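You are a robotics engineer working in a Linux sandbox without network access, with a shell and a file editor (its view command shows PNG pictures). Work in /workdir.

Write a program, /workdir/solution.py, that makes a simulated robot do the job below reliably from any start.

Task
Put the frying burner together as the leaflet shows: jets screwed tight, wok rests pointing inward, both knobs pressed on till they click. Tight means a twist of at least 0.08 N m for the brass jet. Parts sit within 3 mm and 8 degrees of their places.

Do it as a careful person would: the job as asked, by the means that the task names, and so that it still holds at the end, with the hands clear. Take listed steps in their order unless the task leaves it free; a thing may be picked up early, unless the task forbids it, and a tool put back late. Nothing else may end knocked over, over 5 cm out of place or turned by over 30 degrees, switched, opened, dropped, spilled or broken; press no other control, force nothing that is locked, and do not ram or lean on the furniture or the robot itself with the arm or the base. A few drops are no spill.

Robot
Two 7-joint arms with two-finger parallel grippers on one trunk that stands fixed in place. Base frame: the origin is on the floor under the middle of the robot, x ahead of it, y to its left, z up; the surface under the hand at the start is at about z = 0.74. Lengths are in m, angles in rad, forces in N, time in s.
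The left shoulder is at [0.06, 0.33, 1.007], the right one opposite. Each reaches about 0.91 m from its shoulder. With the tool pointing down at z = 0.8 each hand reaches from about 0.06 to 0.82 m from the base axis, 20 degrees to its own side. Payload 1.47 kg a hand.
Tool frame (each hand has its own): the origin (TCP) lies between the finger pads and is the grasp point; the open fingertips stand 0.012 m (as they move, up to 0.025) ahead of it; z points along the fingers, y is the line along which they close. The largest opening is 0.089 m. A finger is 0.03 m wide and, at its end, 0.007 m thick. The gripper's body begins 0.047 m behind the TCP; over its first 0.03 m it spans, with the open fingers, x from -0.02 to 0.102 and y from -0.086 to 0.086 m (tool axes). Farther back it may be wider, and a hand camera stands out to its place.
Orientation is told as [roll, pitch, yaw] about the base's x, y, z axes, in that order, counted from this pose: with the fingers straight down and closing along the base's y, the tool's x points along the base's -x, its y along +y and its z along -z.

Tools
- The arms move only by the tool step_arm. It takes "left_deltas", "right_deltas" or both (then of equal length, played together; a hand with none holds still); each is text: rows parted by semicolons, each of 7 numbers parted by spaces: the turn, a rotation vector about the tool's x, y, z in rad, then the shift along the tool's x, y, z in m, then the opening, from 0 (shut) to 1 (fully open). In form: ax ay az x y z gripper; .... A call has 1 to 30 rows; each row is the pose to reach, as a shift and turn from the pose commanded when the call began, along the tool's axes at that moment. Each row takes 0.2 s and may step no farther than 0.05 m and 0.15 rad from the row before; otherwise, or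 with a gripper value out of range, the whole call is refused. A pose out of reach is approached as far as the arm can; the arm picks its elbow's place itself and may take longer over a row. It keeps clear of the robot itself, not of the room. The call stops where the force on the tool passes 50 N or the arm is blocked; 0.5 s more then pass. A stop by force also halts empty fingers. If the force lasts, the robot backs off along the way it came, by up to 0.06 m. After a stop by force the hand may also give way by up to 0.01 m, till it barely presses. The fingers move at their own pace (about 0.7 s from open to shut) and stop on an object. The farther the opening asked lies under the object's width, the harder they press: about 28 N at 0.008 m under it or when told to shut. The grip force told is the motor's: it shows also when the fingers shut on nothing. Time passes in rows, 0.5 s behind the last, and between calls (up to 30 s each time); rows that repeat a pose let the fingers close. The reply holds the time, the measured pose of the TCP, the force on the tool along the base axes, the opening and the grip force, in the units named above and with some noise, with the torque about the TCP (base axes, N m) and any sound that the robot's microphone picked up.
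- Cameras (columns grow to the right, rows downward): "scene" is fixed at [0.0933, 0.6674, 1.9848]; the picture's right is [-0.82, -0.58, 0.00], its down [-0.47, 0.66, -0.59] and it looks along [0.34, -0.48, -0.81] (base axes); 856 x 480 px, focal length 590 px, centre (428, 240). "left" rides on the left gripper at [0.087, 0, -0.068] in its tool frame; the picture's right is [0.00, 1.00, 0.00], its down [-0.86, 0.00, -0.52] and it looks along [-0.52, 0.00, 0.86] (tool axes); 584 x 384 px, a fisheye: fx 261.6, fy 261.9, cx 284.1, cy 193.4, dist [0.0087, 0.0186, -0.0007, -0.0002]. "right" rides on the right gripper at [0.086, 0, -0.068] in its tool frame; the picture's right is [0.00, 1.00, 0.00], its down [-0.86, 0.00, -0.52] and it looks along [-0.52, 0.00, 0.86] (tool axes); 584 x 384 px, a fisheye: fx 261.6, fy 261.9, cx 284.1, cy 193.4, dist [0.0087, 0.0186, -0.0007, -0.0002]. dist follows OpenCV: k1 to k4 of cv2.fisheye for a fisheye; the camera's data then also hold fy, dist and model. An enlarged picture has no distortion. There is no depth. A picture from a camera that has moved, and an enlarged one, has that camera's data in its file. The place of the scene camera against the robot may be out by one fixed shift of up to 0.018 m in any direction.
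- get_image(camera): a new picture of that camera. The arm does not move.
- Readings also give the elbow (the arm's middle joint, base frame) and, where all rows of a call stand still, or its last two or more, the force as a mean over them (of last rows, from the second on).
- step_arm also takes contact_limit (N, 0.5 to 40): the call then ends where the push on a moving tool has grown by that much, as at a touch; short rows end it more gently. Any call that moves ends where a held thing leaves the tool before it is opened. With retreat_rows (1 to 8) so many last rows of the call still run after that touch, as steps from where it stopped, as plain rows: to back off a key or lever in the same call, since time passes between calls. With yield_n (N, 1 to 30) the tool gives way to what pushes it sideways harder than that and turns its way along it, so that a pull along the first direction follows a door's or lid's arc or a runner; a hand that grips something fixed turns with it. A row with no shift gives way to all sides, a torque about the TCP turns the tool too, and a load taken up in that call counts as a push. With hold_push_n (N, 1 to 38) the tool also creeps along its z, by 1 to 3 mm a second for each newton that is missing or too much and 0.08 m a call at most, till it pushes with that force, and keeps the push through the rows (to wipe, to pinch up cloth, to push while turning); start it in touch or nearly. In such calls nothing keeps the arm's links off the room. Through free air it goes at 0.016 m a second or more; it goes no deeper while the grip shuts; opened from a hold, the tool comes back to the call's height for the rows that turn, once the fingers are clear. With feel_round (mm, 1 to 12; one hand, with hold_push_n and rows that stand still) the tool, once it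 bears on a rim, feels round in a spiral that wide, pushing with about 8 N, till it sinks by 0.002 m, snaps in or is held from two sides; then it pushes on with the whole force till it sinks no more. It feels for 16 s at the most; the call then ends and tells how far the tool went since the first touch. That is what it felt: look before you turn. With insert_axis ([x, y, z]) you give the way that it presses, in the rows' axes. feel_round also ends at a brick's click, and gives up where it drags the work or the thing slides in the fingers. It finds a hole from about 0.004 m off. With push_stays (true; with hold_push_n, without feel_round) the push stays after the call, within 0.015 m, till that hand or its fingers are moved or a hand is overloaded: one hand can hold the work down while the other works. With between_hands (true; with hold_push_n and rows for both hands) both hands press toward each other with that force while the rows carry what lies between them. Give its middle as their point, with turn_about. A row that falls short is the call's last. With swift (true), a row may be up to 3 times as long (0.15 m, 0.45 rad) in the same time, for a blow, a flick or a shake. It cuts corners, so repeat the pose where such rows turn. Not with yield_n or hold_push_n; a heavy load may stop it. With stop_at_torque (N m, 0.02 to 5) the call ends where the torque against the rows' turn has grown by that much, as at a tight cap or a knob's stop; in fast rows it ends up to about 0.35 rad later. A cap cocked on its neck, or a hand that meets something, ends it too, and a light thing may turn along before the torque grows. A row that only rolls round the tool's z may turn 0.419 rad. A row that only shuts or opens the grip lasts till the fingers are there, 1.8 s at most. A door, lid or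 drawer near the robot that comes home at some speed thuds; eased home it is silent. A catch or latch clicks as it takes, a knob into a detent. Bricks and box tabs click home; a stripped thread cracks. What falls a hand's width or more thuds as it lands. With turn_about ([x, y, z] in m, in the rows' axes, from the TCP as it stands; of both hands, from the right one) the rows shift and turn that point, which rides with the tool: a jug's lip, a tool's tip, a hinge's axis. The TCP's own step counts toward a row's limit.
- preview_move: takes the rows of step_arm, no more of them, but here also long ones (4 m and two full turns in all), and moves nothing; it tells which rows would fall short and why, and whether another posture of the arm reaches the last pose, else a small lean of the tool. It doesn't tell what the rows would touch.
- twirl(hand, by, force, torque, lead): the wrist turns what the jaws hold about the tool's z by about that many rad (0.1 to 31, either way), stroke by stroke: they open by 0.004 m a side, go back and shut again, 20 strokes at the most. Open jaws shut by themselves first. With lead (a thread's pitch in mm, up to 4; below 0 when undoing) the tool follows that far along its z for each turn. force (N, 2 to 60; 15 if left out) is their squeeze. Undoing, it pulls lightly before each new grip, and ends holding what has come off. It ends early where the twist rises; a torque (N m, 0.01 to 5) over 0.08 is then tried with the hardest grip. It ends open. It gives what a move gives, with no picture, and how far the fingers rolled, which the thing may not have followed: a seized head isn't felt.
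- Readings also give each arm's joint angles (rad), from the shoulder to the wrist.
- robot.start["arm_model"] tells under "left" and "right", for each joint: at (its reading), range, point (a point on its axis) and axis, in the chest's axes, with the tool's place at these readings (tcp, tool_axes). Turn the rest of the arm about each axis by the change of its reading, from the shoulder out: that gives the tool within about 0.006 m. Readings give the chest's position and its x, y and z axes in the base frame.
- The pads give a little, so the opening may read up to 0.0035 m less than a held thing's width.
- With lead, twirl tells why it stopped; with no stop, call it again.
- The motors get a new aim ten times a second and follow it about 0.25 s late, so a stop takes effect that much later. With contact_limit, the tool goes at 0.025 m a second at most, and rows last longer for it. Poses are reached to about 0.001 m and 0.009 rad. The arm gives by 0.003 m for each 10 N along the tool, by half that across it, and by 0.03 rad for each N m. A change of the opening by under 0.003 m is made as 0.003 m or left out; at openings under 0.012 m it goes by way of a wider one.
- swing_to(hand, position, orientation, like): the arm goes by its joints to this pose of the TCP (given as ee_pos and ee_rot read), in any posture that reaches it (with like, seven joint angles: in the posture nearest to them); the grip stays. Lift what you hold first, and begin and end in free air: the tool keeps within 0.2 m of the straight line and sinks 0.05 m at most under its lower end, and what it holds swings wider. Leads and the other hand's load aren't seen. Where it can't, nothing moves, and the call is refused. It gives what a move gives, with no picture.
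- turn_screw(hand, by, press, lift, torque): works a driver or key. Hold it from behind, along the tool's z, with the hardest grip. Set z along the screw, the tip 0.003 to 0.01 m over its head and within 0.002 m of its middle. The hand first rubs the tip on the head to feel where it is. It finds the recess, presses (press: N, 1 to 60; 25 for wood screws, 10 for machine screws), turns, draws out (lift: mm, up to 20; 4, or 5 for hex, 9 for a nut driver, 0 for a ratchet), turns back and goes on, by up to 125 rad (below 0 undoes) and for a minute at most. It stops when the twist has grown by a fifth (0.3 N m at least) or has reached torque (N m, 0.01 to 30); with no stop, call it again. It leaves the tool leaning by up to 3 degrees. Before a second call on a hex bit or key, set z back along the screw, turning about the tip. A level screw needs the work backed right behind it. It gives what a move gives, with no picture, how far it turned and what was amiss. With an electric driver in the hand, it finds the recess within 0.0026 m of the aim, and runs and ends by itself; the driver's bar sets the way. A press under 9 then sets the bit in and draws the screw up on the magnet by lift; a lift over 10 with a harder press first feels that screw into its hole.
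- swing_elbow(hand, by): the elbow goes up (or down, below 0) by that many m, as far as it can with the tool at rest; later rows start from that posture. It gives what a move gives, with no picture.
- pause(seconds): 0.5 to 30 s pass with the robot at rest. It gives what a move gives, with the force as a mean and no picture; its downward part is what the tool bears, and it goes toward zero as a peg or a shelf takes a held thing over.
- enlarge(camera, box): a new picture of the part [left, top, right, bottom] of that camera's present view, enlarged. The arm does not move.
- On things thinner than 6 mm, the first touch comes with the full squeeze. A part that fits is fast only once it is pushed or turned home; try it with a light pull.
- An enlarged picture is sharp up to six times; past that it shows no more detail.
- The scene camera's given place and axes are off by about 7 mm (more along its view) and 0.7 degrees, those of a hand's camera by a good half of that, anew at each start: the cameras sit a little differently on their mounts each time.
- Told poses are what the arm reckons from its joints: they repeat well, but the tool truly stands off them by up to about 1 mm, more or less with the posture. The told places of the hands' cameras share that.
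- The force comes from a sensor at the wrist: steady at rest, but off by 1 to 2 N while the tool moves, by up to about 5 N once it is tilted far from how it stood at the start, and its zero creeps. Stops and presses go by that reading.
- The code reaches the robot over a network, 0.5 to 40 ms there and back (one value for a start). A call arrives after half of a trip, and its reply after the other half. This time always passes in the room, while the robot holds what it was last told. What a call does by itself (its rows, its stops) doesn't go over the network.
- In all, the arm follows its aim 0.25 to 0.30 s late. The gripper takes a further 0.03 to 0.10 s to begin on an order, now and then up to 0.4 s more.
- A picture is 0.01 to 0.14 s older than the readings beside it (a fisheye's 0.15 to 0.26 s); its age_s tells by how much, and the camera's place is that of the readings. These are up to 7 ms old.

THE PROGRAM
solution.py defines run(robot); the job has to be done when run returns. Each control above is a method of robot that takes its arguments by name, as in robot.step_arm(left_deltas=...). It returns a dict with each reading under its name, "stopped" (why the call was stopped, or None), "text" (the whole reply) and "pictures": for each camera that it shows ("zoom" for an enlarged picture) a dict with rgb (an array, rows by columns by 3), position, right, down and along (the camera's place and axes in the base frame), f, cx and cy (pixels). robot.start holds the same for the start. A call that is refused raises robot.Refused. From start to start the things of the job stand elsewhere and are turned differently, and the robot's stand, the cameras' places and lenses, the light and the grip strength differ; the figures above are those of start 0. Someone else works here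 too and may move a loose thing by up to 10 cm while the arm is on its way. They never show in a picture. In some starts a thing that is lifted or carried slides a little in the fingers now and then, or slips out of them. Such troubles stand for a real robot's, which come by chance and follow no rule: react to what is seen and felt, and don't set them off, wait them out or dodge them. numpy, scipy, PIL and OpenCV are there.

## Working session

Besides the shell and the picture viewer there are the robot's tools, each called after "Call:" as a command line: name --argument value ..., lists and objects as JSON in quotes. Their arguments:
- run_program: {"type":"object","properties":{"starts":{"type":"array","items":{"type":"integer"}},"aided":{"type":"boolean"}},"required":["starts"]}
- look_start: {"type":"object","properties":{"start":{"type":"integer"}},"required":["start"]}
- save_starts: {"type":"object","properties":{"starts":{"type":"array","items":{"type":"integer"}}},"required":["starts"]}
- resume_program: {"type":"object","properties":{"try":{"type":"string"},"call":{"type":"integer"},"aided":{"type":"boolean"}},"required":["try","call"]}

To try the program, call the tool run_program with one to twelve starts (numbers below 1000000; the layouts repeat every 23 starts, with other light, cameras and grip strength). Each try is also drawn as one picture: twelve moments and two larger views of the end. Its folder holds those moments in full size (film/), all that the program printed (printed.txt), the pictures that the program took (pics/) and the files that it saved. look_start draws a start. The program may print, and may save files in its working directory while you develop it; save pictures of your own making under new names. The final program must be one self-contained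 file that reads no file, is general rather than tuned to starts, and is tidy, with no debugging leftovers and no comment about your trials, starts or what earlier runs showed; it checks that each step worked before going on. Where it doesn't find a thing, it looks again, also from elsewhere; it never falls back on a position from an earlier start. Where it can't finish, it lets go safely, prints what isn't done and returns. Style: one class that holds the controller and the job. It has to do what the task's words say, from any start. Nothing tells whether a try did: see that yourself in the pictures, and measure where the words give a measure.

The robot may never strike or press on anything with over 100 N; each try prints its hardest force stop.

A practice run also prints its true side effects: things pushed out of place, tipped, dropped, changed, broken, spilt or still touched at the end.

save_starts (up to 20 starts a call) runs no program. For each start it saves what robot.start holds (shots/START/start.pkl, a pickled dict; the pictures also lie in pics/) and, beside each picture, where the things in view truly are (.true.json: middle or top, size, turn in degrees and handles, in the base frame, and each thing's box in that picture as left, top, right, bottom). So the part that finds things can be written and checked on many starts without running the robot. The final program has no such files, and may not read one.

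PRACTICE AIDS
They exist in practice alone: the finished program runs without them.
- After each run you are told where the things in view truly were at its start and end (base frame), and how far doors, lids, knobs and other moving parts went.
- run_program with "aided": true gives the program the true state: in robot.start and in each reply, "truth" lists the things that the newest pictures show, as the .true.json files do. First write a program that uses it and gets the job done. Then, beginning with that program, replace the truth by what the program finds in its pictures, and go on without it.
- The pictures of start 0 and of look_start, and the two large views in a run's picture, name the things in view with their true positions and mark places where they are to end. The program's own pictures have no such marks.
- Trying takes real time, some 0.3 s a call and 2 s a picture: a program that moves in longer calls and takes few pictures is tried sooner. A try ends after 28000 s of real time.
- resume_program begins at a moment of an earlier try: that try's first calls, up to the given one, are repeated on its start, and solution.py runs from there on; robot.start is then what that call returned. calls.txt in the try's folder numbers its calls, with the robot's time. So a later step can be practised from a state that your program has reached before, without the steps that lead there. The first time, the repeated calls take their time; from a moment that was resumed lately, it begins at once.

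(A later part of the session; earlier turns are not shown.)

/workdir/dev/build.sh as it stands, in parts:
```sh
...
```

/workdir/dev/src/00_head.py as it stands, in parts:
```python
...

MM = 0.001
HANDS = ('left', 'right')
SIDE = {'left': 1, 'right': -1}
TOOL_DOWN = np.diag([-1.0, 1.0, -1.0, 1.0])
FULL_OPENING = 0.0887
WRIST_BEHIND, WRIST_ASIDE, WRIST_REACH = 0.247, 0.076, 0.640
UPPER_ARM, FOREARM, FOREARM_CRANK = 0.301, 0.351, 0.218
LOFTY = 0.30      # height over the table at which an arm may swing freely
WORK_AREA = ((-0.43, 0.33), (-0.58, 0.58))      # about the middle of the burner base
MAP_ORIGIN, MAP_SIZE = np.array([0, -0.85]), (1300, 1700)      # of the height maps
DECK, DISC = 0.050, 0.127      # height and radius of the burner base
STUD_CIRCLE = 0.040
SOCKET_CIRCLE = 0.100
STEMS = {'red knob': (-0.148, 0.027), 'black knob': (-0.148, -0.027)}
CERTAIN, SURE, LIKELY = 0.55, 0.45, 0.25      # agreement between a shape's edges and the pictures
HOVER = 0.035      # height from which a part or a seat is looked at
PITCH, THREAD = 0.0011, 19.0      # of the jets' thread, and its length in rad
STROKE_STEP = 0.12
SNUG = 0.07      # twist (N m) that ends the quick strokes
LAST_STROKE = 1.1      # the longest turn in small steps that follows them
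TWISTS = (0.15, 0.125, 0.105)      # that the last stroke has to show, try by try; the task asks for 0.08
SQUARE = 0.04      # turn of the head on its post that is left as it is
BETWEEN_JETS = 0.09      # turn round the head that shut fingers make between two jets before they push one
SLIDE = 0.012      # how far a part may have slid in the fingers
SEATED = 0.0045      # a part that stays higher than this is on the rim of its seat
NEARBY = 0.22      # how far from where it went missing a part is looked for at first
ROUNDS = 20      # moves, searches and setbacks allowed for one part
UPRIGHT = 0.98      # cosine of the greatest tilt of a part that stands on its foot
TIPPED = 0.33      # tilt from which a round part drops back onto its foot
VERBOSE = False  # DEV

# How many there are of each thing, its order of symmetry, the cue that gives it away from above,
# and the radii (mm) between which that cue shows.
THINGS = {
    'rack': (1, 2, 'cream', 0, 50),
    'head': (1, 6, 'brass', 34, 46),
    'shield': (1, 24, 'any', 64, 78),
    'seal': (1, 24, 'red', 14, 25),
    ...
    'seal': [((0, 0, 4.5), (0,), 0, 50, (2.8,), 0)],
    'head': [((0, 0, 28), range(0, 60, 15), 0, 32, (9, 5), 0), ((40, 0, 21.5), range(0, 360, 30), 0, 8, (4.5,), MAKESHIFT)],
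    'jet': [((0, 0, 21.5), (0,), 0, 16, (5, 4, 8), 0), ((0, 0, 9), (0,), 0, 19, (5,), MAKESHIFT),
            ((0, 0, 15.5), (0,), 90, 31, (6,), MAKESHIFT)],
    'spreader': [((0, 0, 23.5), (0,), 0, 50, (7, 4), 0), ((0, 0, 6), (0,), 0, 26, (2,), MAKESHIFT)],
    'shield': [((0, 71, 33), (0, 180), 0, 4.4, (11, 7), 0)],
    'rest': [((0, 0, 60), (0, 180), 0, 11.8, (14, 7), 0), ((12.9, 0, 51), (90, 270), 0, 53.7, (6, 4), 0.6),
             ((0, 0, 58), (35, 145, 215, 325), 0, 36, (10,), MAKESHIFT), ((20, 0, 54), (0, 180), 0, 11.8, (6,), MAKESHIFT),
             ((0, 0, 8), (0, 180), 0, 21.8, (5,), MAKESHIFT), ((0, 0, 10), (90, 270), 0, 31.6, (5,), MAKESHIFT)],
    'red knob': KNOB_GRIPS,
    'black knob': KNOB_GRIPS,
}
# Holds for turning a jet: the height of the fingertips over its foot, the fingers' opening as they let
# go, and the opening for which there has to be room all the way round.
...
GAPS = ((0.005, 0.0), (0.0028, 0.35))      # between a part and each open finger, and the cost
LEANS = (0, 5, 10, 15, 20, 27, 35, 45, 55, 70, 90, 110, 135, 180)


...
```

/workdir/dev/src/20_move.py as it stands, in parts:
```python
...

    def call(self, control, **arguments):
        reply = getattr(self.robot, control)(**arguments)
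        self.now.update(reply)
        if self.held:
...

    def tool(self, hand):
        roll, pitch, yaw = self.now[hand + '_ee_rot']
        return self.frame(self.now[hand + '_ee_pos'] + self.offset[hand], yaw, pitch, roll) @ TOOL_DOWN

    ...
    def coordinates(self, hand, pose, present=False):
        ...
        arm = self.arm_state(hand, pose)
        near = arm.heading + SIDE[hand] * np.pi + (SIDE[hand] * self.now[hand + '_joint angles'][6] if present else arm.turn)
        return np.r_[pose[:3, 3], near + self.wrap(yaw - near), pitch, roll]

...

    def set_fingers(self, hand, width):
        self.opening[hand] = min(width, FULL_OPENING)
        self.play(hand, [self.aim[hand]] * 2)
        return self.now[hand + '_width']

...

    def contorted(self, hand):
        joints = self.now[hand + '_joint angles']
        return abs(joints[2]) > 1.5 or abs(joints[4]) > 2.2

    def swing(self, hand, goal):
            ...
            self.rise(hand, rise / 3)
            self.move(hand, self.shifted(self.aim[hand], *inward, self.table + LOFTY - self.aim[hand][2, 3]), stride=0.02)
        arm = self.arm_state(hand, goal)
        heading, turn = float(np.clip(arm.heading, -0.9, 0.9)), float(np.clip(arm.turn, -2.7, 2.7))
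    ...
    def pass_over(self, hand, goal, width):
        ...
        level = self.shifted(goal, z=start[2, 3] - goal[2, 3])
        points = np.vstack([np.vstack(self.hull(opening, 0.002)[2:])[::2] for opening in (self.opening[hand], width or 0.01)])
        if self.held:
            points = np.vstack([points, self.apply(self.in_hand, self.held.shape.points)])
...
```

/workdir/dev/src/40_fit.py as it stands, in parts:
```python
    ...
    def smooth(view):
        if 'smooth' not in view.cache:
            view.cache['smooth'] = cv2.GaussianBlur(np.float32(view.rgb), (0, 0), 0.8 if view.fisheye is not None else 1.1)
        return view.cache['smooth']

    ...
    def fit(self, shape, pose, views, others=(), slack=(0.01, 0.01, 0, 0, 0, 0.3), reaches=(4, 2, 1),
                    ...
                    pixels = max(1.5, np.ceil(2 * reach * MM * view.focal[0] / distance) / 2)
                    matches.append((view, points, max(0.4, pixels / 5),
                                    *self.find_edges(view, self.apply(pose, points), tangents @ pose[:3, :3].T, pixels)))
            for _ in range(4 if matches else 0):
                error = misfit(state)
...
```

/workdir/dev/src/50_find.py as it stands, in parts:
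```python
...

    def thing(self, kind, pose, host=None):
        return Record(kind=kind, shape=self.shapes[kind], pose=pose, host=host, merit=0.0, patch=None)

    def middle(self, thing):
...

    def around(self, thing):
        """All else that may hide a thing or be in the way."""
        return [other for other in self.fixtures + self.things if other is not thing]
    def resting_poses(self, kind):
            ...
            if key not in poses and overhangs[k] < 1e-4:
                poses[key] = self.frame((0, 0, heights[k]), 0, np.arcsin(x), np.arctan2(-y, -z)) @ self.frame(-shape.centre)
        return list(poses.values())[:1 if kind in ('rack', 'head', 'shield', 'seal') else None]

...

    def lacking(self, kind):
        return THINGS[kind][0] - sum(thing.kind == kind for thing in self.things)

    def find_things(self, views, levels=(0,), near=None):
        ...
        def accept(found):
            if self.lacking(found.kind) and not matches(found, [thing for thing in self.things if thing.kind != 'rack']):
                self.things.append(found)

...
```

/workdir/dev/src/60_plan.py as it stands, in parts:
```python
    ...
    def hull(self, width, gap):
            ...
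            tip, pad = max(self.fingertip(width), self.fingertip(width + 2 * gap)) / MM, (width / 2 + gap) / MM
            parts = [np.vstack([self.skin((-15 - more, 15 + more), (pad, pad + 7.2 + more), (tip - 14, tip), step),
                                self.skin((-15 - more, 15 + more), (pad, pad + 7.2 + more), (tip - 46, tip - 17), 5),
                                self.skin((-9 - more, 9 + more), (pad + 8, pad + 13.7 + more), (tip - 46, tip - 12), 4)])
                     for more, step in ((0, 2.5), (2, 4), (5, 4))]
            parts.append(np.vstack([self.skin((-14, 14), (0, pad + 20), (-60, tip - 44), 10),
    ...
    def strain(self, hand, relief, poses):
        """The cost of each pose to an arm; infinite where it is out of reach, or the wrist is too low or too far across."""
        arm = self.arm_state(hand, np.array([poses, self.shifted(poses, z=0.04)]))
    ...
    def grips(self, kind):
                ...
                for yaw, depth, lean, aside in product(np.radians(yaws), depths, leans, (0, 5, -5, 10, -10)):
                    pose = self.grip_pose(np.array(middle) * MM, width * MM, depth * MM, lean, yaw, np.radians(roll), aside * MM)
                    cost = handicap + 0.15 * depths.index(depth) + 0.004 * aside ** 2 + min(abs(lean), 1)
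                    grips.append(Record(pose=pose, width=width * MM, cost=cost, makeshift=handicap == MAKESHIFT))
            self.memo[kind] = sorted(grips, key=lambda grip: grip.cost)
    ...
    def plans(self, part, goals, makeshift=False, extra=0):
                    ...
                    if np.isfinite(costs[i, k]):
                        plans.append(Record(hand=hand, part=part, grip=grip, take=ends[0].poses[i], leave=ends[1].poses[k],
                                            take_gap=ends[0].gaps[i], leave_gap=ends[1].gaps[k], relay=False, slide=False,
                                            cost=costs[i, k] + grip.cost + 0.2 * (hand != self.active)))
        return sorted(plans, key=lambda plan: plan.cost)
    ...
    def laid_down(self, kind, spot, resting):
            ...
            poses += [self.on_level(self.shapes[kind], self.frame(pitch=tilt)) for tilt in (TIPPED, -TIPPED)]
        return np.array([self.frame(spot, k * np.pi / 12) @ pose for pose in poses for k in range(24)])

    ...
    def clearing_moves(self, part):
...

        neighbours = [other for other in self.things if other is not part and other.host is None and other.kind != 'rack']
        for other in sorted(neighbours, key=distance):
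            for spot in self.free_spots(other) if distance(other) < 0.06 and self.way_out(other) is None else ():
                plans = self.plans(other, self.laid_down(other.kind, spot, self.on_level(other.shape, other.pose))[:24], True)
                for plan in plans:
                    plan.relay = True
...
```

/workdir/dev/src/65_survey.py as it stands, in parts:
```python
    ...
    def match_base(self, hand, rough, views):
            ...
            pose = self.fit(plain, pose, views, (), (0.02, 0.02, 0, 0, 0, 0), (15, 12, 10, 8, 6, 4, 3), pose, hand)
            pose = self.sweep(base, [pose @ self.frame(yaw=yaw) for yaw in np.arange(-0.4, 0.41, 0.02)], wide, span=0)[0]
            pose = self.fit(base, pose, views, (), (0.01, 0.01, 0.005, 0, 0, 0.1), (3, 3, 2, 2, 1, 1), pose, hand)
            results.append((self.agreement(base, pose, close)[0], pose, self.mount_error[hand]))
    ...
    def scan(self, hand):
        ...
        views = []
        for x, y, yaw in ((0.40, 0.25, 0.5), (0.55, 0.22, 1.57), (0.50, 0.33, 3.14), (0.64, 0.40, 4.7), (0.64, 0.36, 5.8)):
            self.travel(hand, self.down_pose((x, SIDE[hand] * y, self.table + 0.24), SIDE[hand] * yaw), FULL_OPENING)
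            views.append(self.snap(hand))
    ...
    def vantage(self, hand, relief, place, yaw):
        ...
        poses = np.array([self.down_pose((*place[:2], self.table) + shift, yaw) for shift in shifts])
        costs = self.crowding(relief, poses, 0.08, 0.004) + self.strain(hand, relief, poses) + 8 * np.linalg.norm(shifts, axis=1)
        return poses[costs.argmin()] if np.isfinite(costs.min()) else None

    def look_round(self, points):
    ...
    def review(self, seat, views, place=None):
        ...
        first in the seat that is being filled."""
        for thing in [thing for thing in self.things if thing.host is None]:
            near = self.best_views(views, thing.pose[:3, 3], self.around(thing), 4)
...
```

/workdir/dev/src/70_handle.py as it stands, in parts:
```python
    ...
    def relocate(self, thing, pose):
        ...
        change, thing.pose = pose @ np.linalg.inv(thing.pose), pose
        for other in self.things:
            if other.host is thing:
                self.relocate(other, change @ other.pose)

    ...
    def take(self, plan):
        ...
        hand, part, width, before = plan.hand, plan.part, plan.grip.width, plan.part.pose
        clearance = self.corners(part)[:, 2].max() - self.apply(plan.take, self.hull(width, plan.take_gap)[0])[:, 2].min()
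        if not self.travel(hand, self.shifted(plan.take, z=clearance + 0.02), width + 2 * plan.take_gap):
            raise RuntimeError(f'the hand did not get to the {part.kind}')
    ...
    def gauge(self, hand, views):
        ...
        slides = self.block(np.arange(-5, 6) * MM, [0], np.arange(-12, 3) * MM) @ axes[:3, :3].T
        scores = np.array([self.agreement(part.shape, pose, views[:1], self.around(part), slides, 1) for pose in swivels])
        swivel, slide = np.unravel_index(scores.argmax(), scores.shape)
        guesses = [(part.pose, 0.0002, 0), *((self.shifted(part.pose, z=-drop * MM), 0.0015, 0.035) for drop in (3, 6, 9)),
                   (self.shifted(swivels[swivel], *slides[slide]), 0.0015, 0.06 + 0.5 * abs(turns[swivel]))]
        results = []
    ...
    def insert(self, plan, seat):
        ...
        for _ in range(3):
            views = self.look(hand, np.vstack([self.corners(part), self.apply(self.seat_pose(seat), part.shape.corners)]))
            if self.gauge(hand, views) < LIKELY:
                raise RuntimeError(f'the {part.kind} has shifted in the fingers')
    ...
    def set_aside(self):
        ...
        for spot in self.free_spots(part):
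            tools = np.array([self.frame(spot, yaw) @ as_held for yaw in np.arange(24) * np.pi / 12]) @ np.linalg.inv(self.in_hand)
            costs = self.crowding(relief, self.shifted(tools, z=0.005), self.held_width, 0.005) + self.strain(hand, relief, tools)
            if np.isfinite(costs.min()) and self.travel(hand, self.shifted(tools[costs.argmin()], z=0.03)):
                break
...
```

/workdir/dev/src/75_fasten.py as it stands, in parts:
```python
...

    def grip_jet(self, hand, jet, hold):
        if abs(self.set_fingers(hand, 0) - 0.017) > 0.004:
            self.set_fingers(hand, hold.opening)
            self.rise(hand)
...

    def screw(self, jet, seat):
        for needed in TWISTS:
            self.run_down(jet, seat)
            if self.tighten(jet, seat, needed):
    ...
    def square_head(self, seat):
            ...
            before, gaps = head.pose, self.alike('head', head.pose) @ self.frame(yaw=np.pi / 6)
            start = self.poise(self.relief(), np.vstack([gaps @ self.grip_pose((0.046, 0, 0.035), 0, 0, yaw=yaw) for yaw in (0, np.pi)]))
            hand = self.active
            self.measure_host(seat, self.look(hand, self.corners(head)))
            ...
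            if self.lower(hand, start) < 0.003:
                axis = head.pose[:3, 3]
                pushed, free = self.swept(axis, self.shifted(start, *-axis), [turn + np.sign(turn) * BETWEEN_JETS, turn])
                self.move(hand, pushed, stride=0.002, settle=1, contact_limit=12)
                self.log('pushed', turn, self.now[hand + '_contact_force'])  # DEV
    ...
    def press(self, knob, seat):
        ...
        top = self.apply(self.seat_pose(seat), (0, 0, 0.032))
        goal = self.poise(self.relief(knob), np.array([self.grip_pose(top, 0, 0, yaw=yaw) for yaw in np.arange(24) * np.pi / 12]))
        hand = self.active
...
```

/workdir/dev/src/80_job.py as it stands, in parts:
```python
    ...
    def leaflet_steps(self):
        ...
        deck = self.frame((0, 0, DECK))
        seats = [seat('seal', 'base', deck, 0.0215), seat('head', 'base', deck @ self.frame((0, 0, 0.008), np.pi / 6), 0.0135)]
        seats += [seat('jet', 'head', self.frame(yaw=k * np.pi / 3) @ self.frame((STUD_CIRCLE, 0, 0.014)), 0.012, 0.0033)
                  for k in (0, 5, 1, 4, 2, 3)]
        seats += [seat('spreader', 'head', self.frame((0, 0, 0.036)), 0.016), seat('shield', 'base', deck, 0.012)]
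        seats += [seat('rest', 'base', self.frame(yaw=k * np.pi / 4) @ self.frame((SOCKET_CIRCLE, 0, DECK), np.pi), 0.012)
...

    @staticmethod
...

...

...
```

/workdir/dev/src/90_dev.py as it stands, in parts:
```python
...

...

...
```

```bash
cd /workdir/dev; cat > /tmp/tidy.py <<'E'
def sub(f,a,b):
    s=open('src/'+f).read(); assert s.count(a)==1,(f,a,s.count(a)); open('src/'+f,'w').write(s.replace(a,b))
f='00_head.py'
sub(f,"(9, 5), 0), ((40, 0, 21.5)","(9, 5), 0),\n             ((40, 0, 21.5)")
sub(f,"""    'rest': [((0, 0, 60), (0, 180), 0, 11.8, (14, 7), 0), ((12.9, 0, 51), (90, 270), 0, 53.7, (6, 4), 0.6),
             ((0, 0, 58), (35, 145, 215, 325), 0, 36, (10,), MAKESHIFT), ((20, 0, 54), (0, 180), 0, 11.8, (6,), MAKESHIFT),
             ((0, 0, 8), (0, 180), 0, 21.8, (5,), MAKESHIFT), ((0, 0, 10), (90, 270), 0, 31.6, (5,), MAKESHIFT)],
""","""    'rest': [((0, 0, 60), (0, 180), 0, 11.8, (14, 7), 0),
             ((12.9, 0, 51), (90, 270), 0, 53.7, (6, 4), 0.6),
             ((0, 0, 58), (35, 145, 215, 325), 0, 36, (10,), MAKESHIFT),
             ((20, 0, 54), (0, 180), 0, 11.8, (6,), MAKESHIFT),
             ((0, 0, 8), (0, 180), 0, 21.8, (5,), MAKESHIFT),
             ((0, 0, 10), (90, 270), 0, 31.6, (5,), MAKESHIFT)],
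""")
sub(f,"(5, 4, 8), 0), ((0, 0, 9)","(5, 4, 8), 0),\n            ((0, 0, 9)")
sub(f,"(7, 4), 0), ((0, 0, 6)","(7, 4), 0),\n                 ((0, 0, 6)")
s=open('src/'+f).read()
a=s.index('MM = 0.001'); b=s.index('VERBOSE')
s=s[:a]+'''MM = 0.001

# The robot.
HANDS = ('left', 'right')
SIDE = {'left': 1, 'right': -1}
TOOL_DOWN = np.diag([-1.0, 1.0, -1.0, 1.0])
FULL_OPENING = 0.0887
WRIST_BEHIND, WRIST_ASIDE, WRIST_REACH = 0.247, 0.076, 0.640
UPPER_ARM, FOREARM, FOREARM_CRANK = 0.301, 0.351, 0.218
LOFTY = 0.30            # height over the table at which an arm may swing freely
HOVER = 0.035           # height from which a part or a seat is looked at

# The burner.
DECK, DISC = 0.050, 0.127       # height and radius of the base
STUD_CIRCLE, SOCKET_CIRCLE = 0.040, 0.100
STEMS = {'red knob': (-0.148, 0.027), 'black knob': (-0.148, -0.027)}
PITCH, THREAD = 0.0011, 19.0    # of the jets' thread, and its length in rad

# Finding things.
WORK_AREA = ((-0.43, 0.33), (-0.58, 0.58))                  # about the middle of the base
MAP_ORIGIN, MAP_SIZE = np.array([0, -0.85]), (1300, 1700)   # of the height maps
CERTAIN, SURE, LIKELY = 0.55, 0.45, 0.25                    # agreement between a shape's edges and the pictures
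NEARBY = 0.22           # how far from where it went missing a part is looked for at first

# Fitting and fastening.
ROUNDS = 20             # moves, searches and setbacks allowed for one part
UPRIGHT = 0.98          # cosine of the greatest tilt of a part that stands on its foot
TIPPED = 0.33           # tilt from which a round part drops back onto its foot
SLIDE = 0.012           # how far a part may have slid in the fingers
SEATED = 0.0045         # a part that stays higher than this is on the rim of its seat
STROKE_STEP = 0.12      # turn of a jet from one row to the next
SNUG = 0.07             # twist (N m) that ends the quick strokes
LAST_STROKE = 1.1       # the longest turn in small steps that follows them
TWISTS = (0.15, 0.125, 0.105)   # that the last stroke has to show, try by try; the task asks for 0.08
SQUARE = 0.04           # turn of the head on its post that is left as it is
BETWEEN_JETS = 0.09     # turn round the head that shut fingers make between two jets before they push one
'''+s[b:]
open('src/'+f,'w').write(s)

f='20_move.py'
sub(f,"""        near = arm.heading + SIDE[hand] * np.pi + (SIDE[hand] * self.now[hand + '_joint angles'][6] if present else arm.turn)
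""","""        turn = SIDE[hand] * self.now[hand + '_joint angles'][6] if present else arm.turn
        near = arm.heading + SIDE[hand] * np.pi + turn
""")
sub(f,"""            self.move(hand, self.shifted(self.aim[hand], *inward, self.table + LOFTY - self.aim[hand][2, 3]), stride=0.02)
""","""            rise = self.table + LOFTY - self.aim[hand][2, 3]
            self.move(hand, self.shifted(self.aim[hand], *inward, rise), stride=0.02)
""")
sub(f,"""        points = np.vstack([np.vstack(self.hull(opening, 0.002)[2:])[::2] for opening in (self.opening[hand], width or 0.01)])
""","""        openings = self.opening[hand], width or 0.01
        points = np.vstack([np.vstack(self.hull(opening, 0.002)[2:])[::2] for opening in openings])
""")
sub(f,"    def call(self, control, **arguments):\n",'    def call(self, control, **arguments):\n        """Works one of the robot\'s controls and keeps its readings."""\n')
sub(f,"    def tool(self, hand):\n",'    def tool(self, hand):\n        """The tool\'s pose by the latest reading, in the frame that both hands agree on."""\n')
sub(f,"    def set_fingers(self, hand, width):\n",'    def set_fingers(self, hand, width):\n        """Opens or shuts the fingers; tells how wide they then stand."""\n')
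sub(f,"    def contorted(self, hand):\n",'    def contorted(self, hand):\n        """Whether the arm has wound itself out of its usual posture."""\n')

f='40_fit.py'
sub(f,"""            view.cache['smooth'] = cv2.GaussianBlur(np.float32(view.rgb), (0, 0), 0.8 if view.fisheye is not None else 1.1)
""","""            view.cache['smooth'] = cv2.GaussianBlur(np.float32(view.rgb), (0, 0), 1.1 if view.fisheye is None else 0.8)
""")
sub(f,"""                    matches.append((view, points, max(0.4, pixels / 5),
                                    *self.find_edges(view, self.apply(pose, points), tangents @ pose[:3, :3].T, pixels)))
""","""                    edges = self.find_edges(view, self.apply(pose, points), tangents @ pose[:3, :3].T, pixels)
                    matches.append((view, points, max(0.4, pixels / 5), *edges))
""")

f='50_find.py'
sub(f,"""                poses[key] = self.frame((0, 0, heights[k]), 0, np.arcsin(x), np.arctan2(-y, -z)) @ self.frame(-shape.centre)
""","""                tilted = self.frame((0, 0, heights[k]), 0, np.arcsin(x), np.arctan2(-y, -z))
                poses[key] = tilted @ self.frame(-shape.centre)
""")
sub(f,"""            if self.lacking(found.kind) and not matches(found, [thing for thing in self.things if thing.kind != 'rack']):
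""","""            parts = [thing for thing in self.things if thing.kind != 'rack']
            if self.lacking(found.kind) and not matches(found, parts):
""")
sub(f,"    def thing(self, kind, pose, host=None):\n",'    def thing(self, kind, pose, host=None):\n        """A thing on the table; one that is fitted has a host."""\n')
sub(f,"    def lacking(self, kind):\n",'    def lacking(self, kind):\n        """How many things of a kind are not known."""\n')

f='60_plan.py'
sub(f,"""                                self.skin((-9 - more, 9 + more), (pad + 8, pad + 13.7 + more), (tip - 46, tip - 12), 4)])
""","""                                self.skin((-9 - more, 9 + more), (pad + 8, pad + 13.7 + more), rib, 4)])
""")
sub(f,"""            parts = [np.vstack([self.skin((-15 - more, 15 + more), (pad, pad + 7.2 + more), (tip - 14, tip), step),""",
"""            rib = tip - 46, tip - 12
            parts = [np.vstack([self.skin((-15 - more, 15 + more), (pad, pad + 7.2 + more), (tip - 14, tip), step),""")
sub(f,'''"""The cost of each pose to an arm; infinite where it is out of reach, or the wrist is too low or too far across."""''',
'''"""The cost of each pose to an arm; infinite where it is out of reach, or where the wrist is
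        too low or too far across."""''')
sub(f,"""                    pose = self.grip_pose(np.array(middle) * MM, width * MM, depth * MM, lean, yaw, np.radians(roll), aside * MM)
""","""                    pose = self.grip_pose(np.array(middle) * MM, width * MM, depth * MM,
                                          lean, yaw, np.radians(roll), aside * MM)
""")
sub(f,"""                        plans.append(Record(hand=hand, part=part, grip=grip, take=ends[0].poses[i], leave=ends[1].poses[k],
                                            take_gap=ends[0].gaps[i], leave_gap=ends[1].gaps[k], relay=False, slide=False,
""","""                        plans.append(Record(hand=hand, part=part, grip=grip, relay=False, slide=False,
                                            take=ends[0].poses[i], take_gap=ends[0].gaps[i],
                                            leave=ends[1].poses[k], leave_gap=ends[1].gaps[k],
""")
sub(f,"""        neighbours = [other for other in self.things if other is not part and other.host is None and other.kind != 'rack']
""","""        neighbours = [other for other in self.loose() if other is not part and other.kind != 'rack']
""")
sub(f,"""                plans = self.plans(other, self.laid_down(other.kind, spot, self.on_level(other.shape, other.pose))[:24], True)
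""","""                goals = self.laid_down(other.kind, spot, self.on_level(other.shape, other.pose))
                plans = self.plans(other, goals[:24], True)
""")
sub('50_find.py',"    def around(self, thing):\n",'''    def loose(self):
        return [thing for thing in self.things if thing.host is None]

    def around(self, thing):
''')

f='65_survey.py'
sub(f,"""            pose = self.sweep(base, [pose @ self.frame(yaw=yaw) for yaw in np.arange(-0.4, 0.41, 0.02)], wide, span=0)[0]
""","""            turned = [pose @ self.frame(yaw=yaw) for yaw in np.arange(-0.4, 0.41, 0.02)]
            pose = self.sweep(base, turned, wide, span=0)[0]
""")
sub(f,"""        for x, y, yaw in ((0.40, 0.25, 0.5), (0.55, 0.22, 1.57), (0.50, 0.33, 3.14), (0.64, 0.40, 4.7), (0.64, 0.36, 5.8)):
""","""        for x, y, yaw in SCAN:
""")
sub('00_head.py',"NEARBY = 0.22 ","SCAN = ((0.40, 0.25, 0.5), (0.55, 0.22, 1.57), (0.50, 0.33, 3.14),\n        (0.64, 0.40, 4.7), (0.64, 0.36, 5.8))               # x, y and yaw of the left hand's first looks\nNEARBY = 0.22 ")
sub(f,"""        costs = self.crowding(relief, poses, 0.08, 0.004) + self.strain(hand, relief, poses) + 8 * np.linalg.norm(shifts, axis=1)
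""","""        costs = self.crowding(relief, poses, 0.08, 0.004) + self.strain(hand, relief, poses)
        costs += 8 * np.linalg.norm(shifts, axis=1)
""")
sub(f,"for thing in [thing for thing in self.things if thing.host is None]:","for thing in self.loose():")

f='70_handle.py'
sub(f,"""        clearance = self.corners(part)[:, 2].max() - self.apply(plan.take, self.hull(width, plan.take_gap)[0])[:, 2].min()
""","""        tips = self.apply(plan.take, self.hull(width, plan.take_gap)[0])[:, 2].min()
        clearance = self.corners(part)[:, 2].max() - tips
""")
sub(f,"""        for other in self.things:
            if other is not part and other.host is None and np.linalg.norm(self.middle(other) - self.middle(part)) < 0.09:
""","""        for other in self.loose():
            if other is not part and np.linalg.norm(self.middle(other) - self.middle(part)) < 0.09:
""")
sub(f,"""        scores = np.array([self.agreement(part.shape, pose, views[:1], self.around(part), slides, 1) for pose in swivels])
""","""        scores = np.array([self.agreement(part.shape, pose, views[:1], self.around(part), slides, 1)
                           for pose in swivels])
""")
sub(f,"""        guesses = [(part.pose, 0.0002, 0), *((self""","""        guesses = [(part.pose, 0.0002, 0),
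                   *((self""")
sub(f,"""            views = self.look(hand, np.vstack([self.corners(part), self.apply(self.seat_pose(seat), part.shape.corners)]))
""","""            seated = self.apply(self.seat_pose(seat), part.shape.corners)
            views = self.look(hand, np.vstack([self.corners(part), seated]))
""")
sub(f,"""            tools = np.array([self.frame(spot, yaw) @ as_held for yaw in np.arange(24) * np.pi / 12]) @ np.linalg.inv(self.in_hand)
            costs = self.crowding(relief, self.shifted(tools, z=0.005), self.held_width, 0.005) + self.strain(hand, relief, tools)
""","""            tools = np.array([self.frame(spot, yaw) @ as_held @ np.linalg.inv(self.in_hand) for yaw in ALL_ROUND])
            costs = self.crowding(relief, self.shifted(tools, z=0.005), self.held_width, 0.005)
            costs += self.strain(hand, relief, tools)
""")
sub('00_head.py',"LEANS = (0, 5, 10, 15, 20, 27, 35, 45, 55, 70, 90, 110, 135, 180)\n","LEANS = (0, 5, 10, 15, 20, 27, 35, 45, 55, 70, 90, 110, 135, 180)      # of the tool against a part, in degrees\nALL_ROUND = np.arange(24) * np.pi / 12\n")
sub('60_plan.py',"self.frame(spot, k * np.pi / 12) @ pose for pose in poses for k in range(24)","self.frame(spot, yaw) @ pose for pose in poses for yaw in ALL_ROUND")

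f='75_fasten.py'
sub(f,"""            start = self.poise(self.relief(), np.vstack([gaps @ self.grip_pose((0.046, 0, 0.035), 0, 0, yaw=yaw) for yaw in (0, np.pi)]))
""","""            between = [gaps @ self.grip_pose((0.046, 0, 0.035), 0, 0, yaw=yaw) for yaw in (0, np.pi)]
            start = self.poise(self.relief(), np.vstack(between))
""")
sub(f,"""                axis = head.pose[:3, 3]
                pushed, free = self.swept(axis, self.shifted(start, *-axis), [turn + np.sign(turn) * BETWEEN_JETS, turn])
""","""                axis, push = head.pose[:3, 3], turn + np.sign(turn) * BETWEEN_JETS
                pushed, free = self.swept(axis, self.shifted(start, *-axis), [push, turn])
""")
sub(f,"np.array([self.grip_pose(top, 0, 0, yaw=yaw) for yaw in np.arange(24) * np.pi / 12]))","np.array([self.grip_pose(top, 0, 0, yaw=yaw) for yaw in ALL_ROUND]))")
sub(f,"    def grip_jet(self, hand, jet, hold):\n",'    def grip_jet(self, hand, jet, hold):\n        """Shuts the fingers on a jet that stands on its stud, and checks that it is there."""\n')
sub(f,"    def screw(self, jet, seat):\n",'    def screw(self, jet, seat):\n        """Screws a jet down till the wrist shows that it is tight."""\n')

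f='80_job.py'
sub(f,"""        seats = [seat('seal', 'base', deck, 0.0215), seat('head', 'base', deck @ self.frame((0, 0, 0.008), np.pi / 6), 0.0135)]
        seats += [seat('jet', 'head', self.frame(yaw=k * np.pi / 3) @ self.frame((STUD_CIRCLE, 0, 0.014)), 0.012, 0.0033)
                  for k in (0, 5, 1, 4, 2, 3)]
        seats += [seat('spreader', 'head', self.frame((0, 0, 0.036)), 0.016), seat('shield', 'base', deck, 0.012)]
        seats += [seat('rest', 'base', self.frame(yaw=k * np.pi / 4) @ self.frame((SOCKET_CIRCLE, 0, DECK), np.pi), 0.012)
                  for k in (1, 7, 3, 5)]
        return seats + [seat(kind, 'base', self.frame((*at, 0.036)), 0.018, 0.0018) for kind, at in STEMS.items()]
""","""        stud, socket = self.frame((STUD_CIRCLE, 0, 0.014)), self.frame((SOCKET_CIRCLE, 0, DECK), np.pi)
        return [seat('seal', 'base', deck, 0.0215),
                seat('head', 'base', deck @ self.frame((0, 0, 0.008), np.pi / 6), 0.0135),
                *(seat('jet', 'head', self.frame(yaw=k * np.pi / 3) @ stud, 0.012, 0.0033) for k in (0, 5, 1, 4, 2, 3)),
                seat('spreader', 'head', self.frame((0, 0, 0.036)), 0.016),
                seat('shield', 'base', deck, 0.012),
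                *(seat('rest', 'base', self.frame(yaw=k * np.pi / 4) @ socket, 0.012) for k in (1, 7, 3, 5)),
                *(seat(kind, 'base', self.frame((*at, 0.036)), 0.018, 0.0018) for kind, at in STEMS.items())]
""")
sub(f,"""            scores += self.agreement(self.shapes[mark], pose, wide, self.around(None), (turns @ pose - pose)[:, :3, 3], 1)
""","""            shifts = (turns @ pose - pose)[:, :3, 3]
            scores += self.agreement(self.shapes[mark], pose, wide, self.around(None), shifts, 1)
""")
sub(f,"""        return self.measure(seat.host, views, slack=(0.001, 0.001, 0, 0, 0, 0.002), axes=self.frame(self.seat_pose(seat)[:3, 3]))
""","""        axes = self.frame(self.seat_pose(seat)[:3, 3])
        return self.measure(seat.host, views, slack=(0.001, 0.001, 0, 0, 0, 0.002), axes=axes)
""")
sub(f,"""        part.merit = self.measure(part, views, 0.002 * (part.kind == 'jet'), (0.0007, 0.0007, 0.004, 0.03, 0.03, 0.1), part.pose)
""","""        part.merit = self.measure(part, views, span=0.002 * (part.kind == 'jet'),
                                  slack=(0.0007, 0.0007, 0.004, 0.03, 0.03, 0.1), axes=part.pose)
""")
sub(f,"""        if part.merit < least or np.hypot(*error[:2]) > 0.0025 or error[2] > proud + SEATED or part.pose[2, 2] < np.cos(0.09):
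""","""        astray = np.hypot(*error[:2]) > 0.0025 or error[2] > proud + SEATED
        if part.merit < least or astray or part.pose[2, 2] < np.cos(0.09):
""")
sub(f,"""        if not (self.sits(seat, self.look(self.active, self.corners(part))) or self.sits(seat, self.look_round(self.corners(part)))):
""","""        if not (self.sits(seat, self.look(self.active, self.corners(part)))
                or self.sits(seat, self.look_round(self.corners(part)))):
""")
sub(f,"loose = [thing for thing in self.things if thing.kind == seat.kind and thing.host is None]","loose = [thing for thing in self.loose() if thing.kind == seat.kind]")
sub(f,"""        plans = next(filter(None, (self.next_moves(part, goals) for part in loose)), None) or self.clearing_moves(loose[0])
""","""        plans = next(filter(None, (self.next_moves(part, goals) for part in loose)), None)
        plans = plans or self.clearing_moves(loose[0])
""")
s=open('src/'+f).read(); a=s.index('    def run(self):')
s=s[:a]+'''    def finish(self):
        """Empties the hand and takes it clear of the burner."""
        for _ in range(2):
            with suppress(RuntimeError, self.robot.Refused):
                self.recover()
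        if self.active:
            with suppress(RuntimeError, self.robot.Refused):
                self.park(self.active)

    def run(self):
        """Does the leaflet's steps in their order, and tells what is left undone."""
        try:
            self.survey()
            for seat in self.seats:
                self.log('==== seat', seat.kind)  # DEV
                seat.done = self.fill(seat)
                if not seat.done and seat.kind not in ('seal', 'head'):  # DEV
                    continue  # DEV
                if not seat.done:
                    break
        except Exception as trouble:
            self.log_trouble(trouble)  # DEV
            print(f'Stopped: {trouble}.')
        self.finish()
        undone = [seat.kind for seat in self.seats if not seat.done]
        print('Not done: ' + ', '.join(undone) + '.' if undone else 'The burner is put together.')
'''
open('src/'+f,'w').write(s)
E
python3 /tmp/tidy.py && ./build.sh final && awk 'length>120 {print NR": "length}' ../solution.py; grep -n "self.log\|DEV\|VERBOSE" ../solution.py; tail -32 ../solution.py
```

```text
1761 solution.py
                print(f'Setback: {setback}.')
                self.shunned, self.attempt = self.shunned + self.attempt, []
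                if all(thing is not seat.part for thing in self.things):
                    seat.part = None
        return False

    def finish(self):
        """Empties the hand and takes it clear of the burner."""
        for _ in range(2):
            with suppress(RuntimeError, self.robot.Refused):
                self.recover()
        if self.active:
            with suppress(RuntimeError, self.robot.Refused):
                self.park(self.active)

    def run(self):
        """Does the leaflet's steps in their order, and tells what is left undone."""
        try:
            self.survey()
            for seat in self.seats:
                seat.done = self.fill(seat)
                if not seat.done:
                    break
        except Exception as trouble:
            print(f'Stopped: {trouble}.')
        self.finish()
        undone = [seat.kind for seat in self.seats if not seat.done]
        print('Not done: ' + ', '.join(undone) + '.' if undone else 'The burner is put together.')


def run(robot):
    BurnerJob(robot).run()
```

```bash
cd /workdir; sed -i 's/LIMIT = 65 \* 60/LIMIT = 100 * 60/' dev/src/90_dev.py; dev/build.sh; cd dev; python3 t_lost.py 1 | tail -3; python3 t_find.py 3 | cut -c1-100
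```

```text
1873 solution.py
16 s [('black knob', np.float64(0.49), 3, np.float64(0.24))]
   black knob right True False 0.034 2.7 [0.49 0.11 0.78]
   black knob left False False 0.034 0.2 [ 0.52 -0.05  0.82]
3 17 leaf [135.  37.] 0.04 [0.7] 1+11s rack:0.59 hea:0.53/1 shi:0.63/1 sea:0.87/2 red:0.79/1 res:0.6
```

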